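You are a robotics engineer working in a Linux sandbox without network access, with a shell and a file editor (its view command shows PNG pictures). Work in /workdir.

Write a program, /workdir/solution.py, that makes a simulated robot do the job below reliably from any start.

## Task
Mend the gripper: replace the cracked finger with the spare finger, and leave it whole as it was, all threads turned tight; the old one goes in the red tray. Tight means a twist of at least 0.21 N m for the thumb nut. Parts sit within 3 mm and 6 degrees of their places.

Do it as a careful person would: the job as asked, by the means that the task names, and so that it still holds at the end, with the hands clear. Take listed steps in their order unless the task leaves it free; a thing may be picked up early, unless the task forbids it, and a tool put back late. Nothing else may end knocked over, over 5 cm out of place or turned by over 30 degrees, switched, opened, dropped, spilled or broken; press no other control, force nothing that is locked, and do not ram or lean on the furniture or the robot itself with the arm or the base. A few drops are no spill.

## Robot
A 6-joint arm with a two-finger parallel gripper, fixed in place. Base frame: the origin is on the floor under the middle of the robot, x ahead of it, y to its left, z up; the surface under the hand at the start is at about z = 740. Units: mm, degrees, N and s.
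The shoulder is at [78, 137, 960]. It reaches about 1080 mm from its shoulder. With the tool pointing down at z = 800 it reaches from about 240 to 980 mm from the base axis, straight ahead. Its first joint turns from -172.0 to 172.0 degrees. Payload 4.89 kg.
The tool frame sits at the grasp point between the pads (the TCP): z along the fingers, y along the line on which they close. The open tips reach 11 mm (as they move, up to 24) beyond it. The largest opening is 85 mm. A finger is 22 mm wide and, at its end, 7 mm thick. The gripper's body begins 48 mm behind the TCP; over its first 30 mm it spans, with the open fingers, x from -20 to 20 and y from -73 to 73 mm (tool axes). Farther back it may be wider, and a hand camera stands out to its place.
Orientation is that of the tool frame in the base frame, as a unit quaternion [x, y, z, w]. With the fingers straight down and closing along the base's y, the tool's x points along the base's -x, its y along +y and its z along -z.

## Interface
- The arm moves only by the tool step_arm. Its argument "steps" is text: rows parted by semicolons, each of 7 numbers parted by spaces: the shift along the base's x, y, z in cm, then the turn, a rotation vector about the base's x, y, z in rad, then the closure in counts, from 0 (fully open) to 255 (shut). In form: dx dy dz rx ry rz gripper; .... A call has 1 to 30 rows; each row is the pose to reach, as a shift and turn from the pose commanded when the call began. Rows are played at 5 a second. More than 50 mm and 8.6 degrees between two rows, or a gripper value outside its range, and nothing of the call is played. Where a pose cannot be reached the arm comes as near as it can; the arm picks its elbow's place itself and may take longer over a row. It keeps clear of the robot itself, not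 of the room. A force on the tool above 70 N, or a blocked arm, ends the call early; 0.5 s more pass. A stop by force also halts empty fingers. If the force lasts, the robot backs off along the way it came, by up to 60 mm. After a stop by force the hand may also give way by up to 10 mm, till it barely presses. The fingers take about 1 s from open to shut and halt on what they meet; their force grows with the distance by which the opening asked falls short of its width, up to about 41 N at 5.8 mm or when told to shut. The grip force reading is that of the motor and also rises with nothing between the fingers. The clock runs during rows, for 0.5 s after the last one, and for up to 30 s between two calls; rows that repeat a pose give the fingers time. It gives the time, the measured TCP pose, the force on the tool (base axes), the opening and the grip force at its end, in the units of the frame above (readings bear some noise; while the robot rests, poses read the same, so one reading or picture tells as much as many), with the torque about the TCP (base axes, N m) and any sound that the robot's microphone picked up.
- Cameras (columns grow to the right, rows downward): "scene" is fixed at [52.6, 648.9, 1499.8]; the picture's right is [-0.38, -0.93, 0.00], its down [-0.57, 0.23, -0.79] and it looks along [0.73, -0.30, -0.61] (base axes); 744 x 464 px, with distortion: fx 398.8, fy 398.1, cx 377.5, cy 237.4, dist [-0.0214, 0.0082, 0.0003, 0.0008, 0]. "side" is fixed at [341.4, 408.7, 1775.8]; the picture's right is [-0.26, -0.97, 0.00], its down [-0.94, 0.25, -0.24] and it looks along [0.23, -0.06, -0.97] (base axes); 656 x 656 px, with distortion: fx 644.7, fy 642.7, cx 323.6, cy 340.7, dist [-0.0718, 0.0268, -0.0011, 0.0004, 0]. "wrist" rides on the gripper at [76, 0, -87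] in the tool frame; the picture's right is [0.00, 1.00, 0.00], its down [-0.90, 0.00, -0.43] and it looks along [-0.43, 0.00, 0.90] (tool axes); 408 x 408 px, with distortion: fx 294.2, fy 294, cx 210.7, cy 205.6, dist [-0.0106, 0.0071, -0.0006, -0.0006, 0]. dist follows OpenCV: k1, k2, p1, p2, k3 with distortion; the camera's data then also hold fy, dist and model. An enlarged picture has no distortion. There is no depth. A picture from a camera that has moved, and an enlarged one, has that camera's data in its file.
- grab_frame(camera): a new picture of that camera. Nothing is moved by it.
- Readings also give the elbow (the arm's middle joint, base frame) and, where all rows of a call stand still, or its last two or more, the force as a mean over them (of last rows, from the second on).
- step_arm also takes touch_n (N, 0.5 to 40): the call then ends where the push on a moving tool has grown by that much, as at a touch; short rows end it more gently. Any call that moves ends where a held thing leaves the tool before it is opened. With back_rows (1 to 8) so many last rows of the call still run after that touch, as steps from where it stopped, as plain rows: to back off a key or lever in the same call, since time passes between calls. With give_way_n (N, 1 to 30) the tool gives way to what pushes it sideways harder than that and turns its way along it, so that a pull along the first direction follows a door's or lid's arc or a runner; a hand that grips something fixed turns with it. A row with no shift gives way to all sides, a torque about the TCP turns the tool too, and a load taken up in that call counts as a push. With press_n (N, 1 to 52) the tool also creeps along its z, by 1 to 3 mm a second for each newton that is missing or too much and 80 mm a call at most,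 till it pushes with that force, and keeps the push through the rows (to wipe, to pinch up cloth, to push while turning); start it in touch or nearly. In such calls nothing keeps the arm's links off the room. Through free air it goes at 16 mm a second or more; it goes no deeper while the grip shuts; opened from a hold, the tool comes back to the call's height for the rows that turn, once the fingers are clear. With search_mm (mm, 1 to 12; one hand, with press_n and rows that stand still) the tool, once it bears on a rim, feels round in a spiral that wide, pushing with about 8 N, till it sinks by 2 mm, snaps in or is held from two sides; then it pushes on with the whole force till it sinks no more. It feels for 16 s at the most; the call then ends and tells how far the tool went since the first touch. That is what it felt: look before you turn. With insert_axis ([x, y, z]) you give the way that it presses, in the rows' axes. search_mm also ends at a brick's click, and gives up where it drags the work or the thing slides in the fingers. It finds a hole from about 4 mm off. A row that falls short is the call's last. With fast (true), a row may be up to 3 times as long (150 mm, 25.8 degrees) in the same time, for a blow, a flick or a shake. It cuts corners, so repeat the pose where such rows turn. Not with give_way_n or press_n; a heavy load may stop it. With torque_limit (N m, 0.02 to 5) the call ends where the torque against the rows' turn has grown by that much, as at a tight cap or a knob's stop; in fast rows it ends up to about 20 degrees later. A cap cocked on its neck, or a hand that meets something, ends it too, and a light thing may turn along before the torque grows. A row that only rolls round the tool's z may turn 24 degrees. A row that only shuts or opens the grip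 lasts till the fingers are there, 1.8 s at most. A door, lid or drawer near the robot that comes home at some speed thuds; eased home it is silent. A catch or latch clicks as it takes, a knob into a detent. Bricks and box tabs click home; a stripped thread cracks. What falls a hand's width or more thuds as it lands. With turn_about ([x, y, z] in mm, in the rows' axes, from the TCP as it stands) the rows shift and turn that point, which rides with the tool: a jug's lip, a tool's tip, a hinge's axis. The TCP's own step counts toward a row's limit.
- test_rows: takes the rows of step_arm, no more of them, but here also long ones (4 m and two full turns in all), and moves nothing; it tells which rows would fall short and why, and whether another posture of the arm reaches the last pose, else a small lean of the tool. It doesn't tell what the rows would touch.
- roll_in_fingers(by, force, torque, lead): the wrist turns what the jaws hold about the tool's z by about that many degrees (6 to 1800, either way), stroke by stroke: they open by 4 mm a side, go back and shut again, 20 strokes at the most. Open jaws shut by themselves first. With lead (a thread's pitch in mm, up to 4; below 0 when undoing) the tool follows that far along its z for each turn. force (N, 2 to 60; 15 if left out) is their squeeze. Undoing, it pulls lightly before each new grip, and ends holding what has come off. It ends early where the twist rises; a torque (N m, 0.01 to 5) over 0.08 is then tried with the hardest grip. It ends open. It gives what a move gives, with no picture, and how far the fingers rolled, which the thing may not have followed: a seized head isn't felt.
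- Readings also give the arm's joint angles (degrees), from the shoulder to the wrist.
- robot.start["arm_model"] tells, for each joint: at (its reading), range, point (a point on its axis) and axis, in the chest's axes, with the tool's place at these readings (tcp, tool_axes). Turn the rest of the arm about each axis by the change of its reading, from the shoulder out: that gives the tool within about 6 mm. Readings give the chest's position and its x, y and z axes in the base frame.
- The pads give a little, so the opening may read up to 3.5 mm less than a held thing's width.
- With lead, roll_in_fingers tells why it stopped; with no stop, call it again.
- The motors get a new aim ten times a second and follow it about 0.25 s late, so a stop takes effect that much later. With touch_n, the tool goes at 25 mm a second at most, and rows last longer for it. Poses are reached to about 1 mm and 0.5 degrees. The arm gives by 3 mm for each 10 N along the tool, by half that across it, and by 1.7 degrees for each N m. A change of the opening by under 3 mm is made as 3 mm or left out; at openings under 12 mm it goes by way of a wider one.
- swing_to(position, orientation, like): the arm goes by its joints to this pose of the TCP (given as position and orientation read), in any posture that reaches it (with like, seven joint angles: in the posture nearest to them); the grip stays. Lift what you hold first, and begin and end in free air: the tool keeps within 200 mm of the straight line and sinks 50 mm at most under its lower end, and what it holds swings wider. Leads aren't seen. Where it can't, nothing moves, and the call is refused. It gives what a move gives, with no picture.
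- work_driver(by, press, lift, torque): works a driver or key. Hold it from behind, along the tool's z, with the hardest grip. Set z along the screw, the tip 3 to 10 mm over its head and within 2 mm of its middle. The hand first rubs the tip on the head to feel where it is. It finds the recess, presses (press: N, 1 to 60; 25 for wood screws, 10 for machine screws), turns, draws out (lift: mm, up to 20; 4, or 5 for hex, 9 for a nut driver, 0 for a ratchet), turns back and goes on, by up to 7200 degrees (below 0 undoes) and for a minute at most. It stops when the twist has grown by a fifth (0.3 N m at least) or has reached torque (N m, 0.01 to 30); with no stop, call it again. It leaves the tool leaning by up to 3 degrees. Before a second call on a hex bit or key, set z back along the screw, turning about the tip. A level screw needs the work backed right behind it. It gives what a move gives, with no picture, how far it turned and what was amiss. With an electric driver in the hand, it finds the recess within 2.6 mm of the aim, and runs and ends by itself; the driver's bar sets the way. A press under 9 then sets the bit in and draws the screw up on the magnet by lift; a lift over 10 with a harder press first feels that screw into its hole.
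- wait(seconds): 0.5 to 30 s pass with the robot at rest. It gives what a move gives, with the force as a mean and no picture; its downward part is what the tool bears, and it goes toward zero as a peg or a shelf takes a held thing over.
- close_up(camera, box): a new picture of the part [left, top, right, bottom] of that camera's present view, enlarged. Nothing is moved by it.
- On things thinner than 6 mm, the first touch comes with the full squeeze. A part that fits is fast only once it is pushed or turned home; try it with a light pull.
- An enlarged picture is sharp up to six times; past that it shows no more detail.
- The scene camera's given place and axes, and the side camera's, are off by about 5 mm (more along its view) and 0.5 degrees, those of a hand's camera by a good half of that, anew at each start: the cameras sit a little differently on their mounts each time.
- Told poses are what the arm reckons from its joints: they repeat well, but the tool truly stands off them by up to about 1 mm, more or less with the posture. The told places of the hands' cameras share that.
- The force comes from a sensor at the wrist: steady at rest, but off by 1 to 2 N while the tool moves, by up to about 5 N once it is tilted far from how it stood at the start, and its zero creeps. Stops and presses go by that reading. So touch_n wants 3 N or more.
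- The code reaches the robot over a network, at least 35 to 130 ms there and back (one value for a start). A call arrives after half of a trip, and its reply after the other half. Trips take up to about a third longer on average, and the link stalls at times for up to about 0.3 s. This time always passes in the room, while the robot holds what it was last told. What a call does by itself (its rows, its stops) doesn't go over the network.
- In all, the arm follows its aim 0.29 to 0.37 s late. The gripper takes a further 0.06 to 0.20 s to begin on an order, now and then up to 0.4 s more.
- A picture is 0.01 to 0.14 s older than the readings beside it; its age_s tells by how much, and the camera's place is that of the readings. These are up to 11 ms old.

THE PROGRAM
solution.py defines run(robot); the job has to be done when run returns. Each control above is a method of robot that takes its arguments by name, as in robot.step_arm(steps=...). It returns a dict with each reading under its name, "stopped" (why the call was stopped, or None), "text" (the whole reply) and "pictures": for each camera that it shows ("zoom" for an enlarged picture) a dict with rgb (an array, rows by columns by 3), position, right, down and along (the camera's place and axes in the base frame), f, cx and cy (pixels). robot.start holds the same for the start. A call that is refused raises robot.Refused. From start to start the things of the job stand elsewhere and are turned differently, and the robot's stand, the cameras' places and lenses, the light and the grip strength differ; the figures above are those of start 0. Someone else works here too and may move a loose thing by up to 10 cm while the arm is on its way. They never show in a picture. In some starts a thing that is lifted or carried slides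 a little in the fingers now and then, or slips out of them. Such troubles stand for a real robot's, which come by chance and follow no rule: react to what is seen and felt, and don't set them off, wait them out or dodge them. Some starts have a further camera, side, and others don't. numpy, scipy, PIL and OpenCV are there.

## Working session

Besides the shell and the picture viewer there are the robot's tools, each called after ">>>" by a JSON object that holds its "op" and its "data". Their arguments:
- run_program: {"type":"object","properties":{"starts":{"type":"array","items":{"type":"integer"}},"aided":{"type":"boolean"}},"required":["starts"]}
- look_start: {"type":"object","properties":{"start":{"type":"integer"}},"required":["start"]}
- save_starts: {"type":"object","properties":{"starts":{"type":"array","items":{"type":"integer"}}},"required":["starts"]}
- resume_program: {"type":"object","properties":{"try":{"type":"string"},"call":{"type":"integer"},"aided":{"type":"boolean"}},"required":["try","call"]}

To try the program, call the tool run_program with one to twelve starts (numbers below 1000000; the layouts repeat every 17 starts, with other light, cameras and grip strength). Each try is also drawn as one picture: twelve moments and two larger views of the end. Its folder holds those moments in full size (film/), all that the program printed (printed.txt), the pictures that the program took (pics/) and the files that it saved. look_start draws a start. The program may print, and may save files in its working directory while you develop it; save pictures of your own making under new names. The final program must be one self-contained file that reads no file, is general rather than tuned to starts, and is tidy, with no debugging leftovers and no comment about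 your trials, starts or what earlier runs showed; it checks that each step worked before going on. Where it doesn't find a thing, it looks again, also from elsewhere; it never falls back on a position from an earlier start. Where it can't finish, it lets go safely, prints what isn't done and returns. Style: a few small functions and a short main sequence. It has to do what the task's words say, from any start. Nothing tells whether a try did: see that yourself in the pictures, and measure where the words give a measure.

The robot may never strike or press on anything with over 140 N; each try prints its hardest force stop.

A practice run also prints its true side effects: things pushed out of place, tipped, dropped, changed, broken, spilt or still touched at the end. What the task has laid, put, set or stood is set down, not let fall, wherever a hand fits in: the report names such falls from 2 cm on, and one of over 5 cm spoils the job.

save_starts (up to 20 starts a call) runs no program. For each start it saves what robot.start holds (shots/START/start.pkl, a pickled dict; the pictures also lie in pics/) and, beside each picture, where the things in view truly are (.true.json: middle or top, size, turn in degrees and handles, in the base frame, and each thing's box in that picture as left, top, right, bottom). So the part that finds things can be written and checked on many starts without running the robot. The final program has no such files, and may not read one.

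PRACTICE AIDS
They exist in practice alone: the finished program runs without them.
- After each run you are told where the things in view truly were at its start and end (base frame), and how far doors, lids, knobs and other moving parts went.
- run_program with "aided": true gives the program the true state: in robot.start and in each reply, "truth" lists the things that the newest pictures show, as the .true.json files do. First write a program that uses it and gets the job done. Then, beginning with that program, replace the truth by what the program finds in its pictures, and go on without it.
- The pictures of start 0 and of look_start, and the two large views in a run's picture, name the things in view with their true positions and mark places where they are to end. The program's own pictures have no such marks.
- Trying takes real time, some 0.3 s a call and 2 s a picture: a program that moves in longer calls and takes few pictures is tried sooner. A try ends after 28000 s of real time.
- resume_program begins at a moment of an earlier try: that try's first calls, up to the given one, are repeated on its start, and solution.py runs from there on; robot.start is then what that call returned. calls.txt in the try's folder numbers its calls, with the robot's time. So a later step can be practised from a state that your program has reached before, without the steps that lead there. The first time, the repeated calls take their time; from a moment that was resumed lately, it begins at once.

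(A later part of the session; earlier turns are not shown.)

View /workdir/runs/061_start840045/film.png

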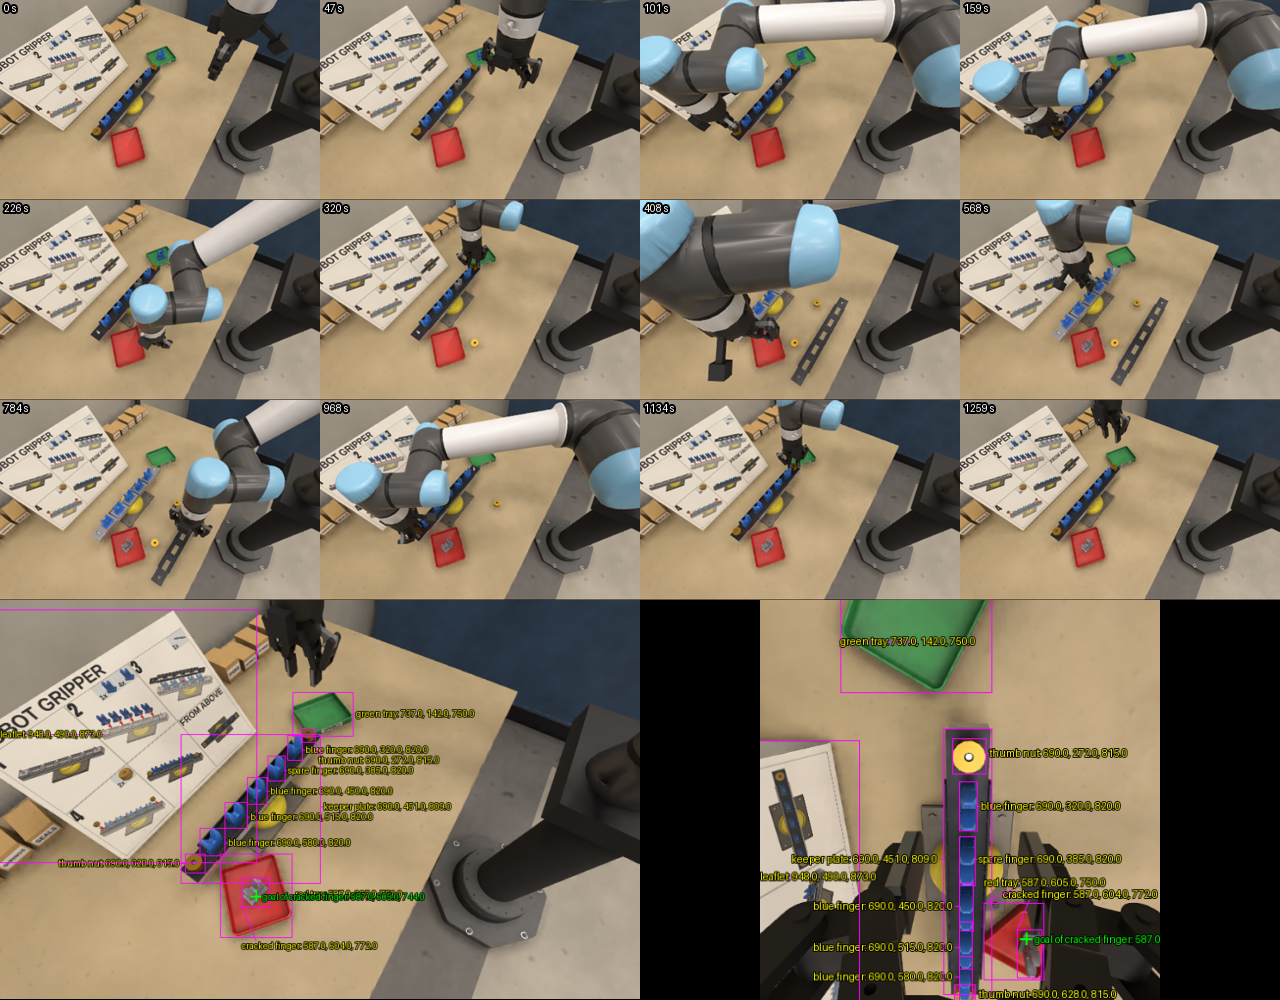

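View /workdir/runs/061_start840046/film.png

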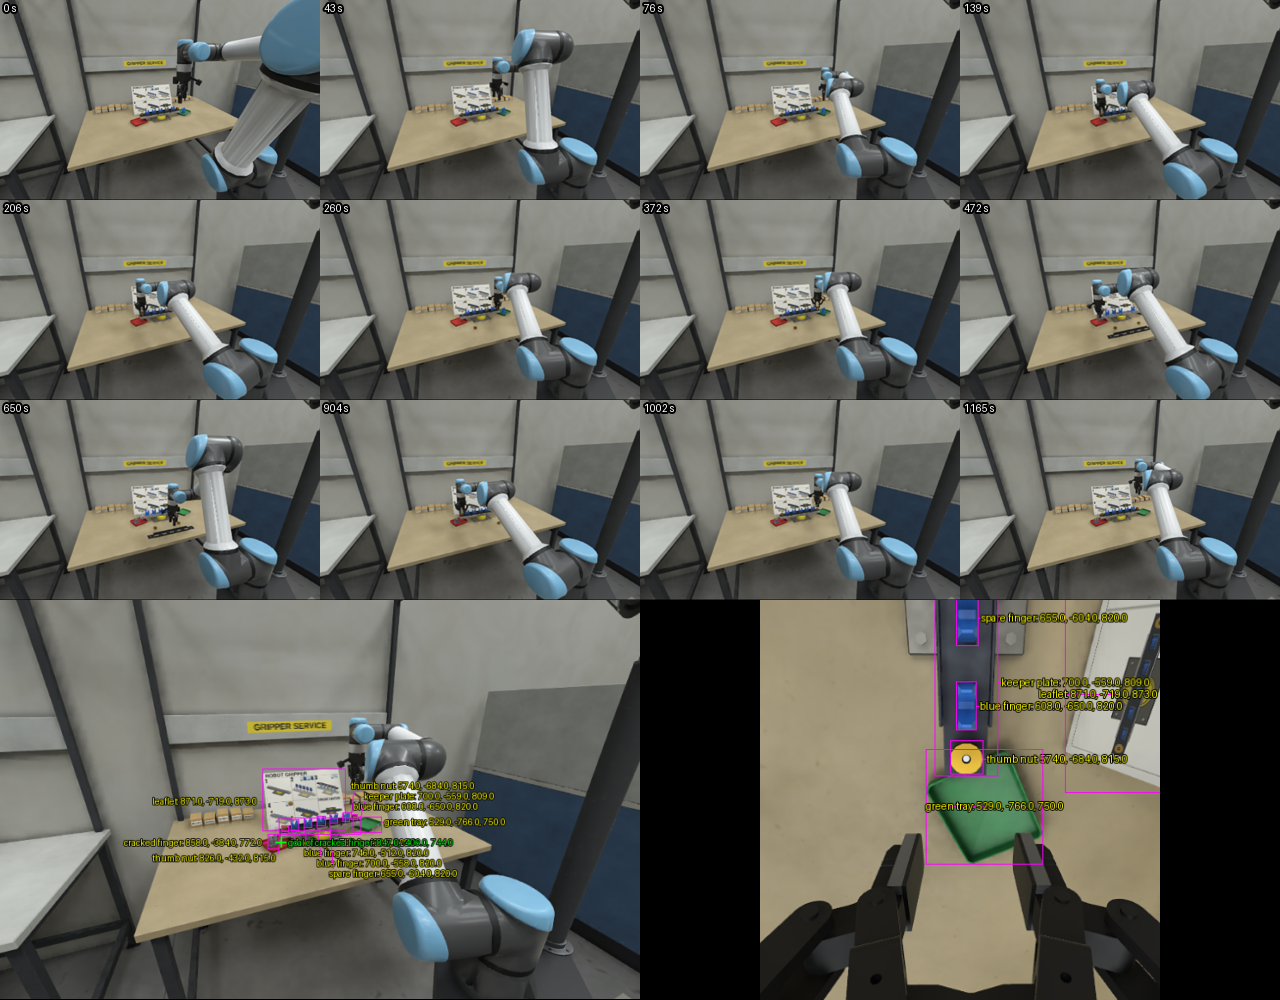

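```bash
cd /workdir && cmp solution.py runs/061_start840048/solution.py && cmp solution.py old/v49/solution.py && echo "final file = tested file"; grep -n "open(\|pickle\|truth\|imwrite\|_log" solution.py; grep -n "print(" solution.py; for s in 840045 840046; do echo $s; awk '{t=$2; if (NR>1 && t-p>14) print NR, p, t, $4; p=t}' runs/061_start$s/calls.txt | head; done
```

```text
final file = tested file
1176:            print(f"Setback: {setback}.")
1198:        print("The gripper is mended.")
1201:        print(f"Stopped: {trouble}. Not done: {undone}.")
840045
43 77.0 95.3 step_arm
158 494.3 508.7 step_arm
417 1080.2 1097.0 step_arm
840046
43 86.8 104.6 step_arm
131 457.3 471.9 step_arm
264 774.5 793.4 step_arm
```

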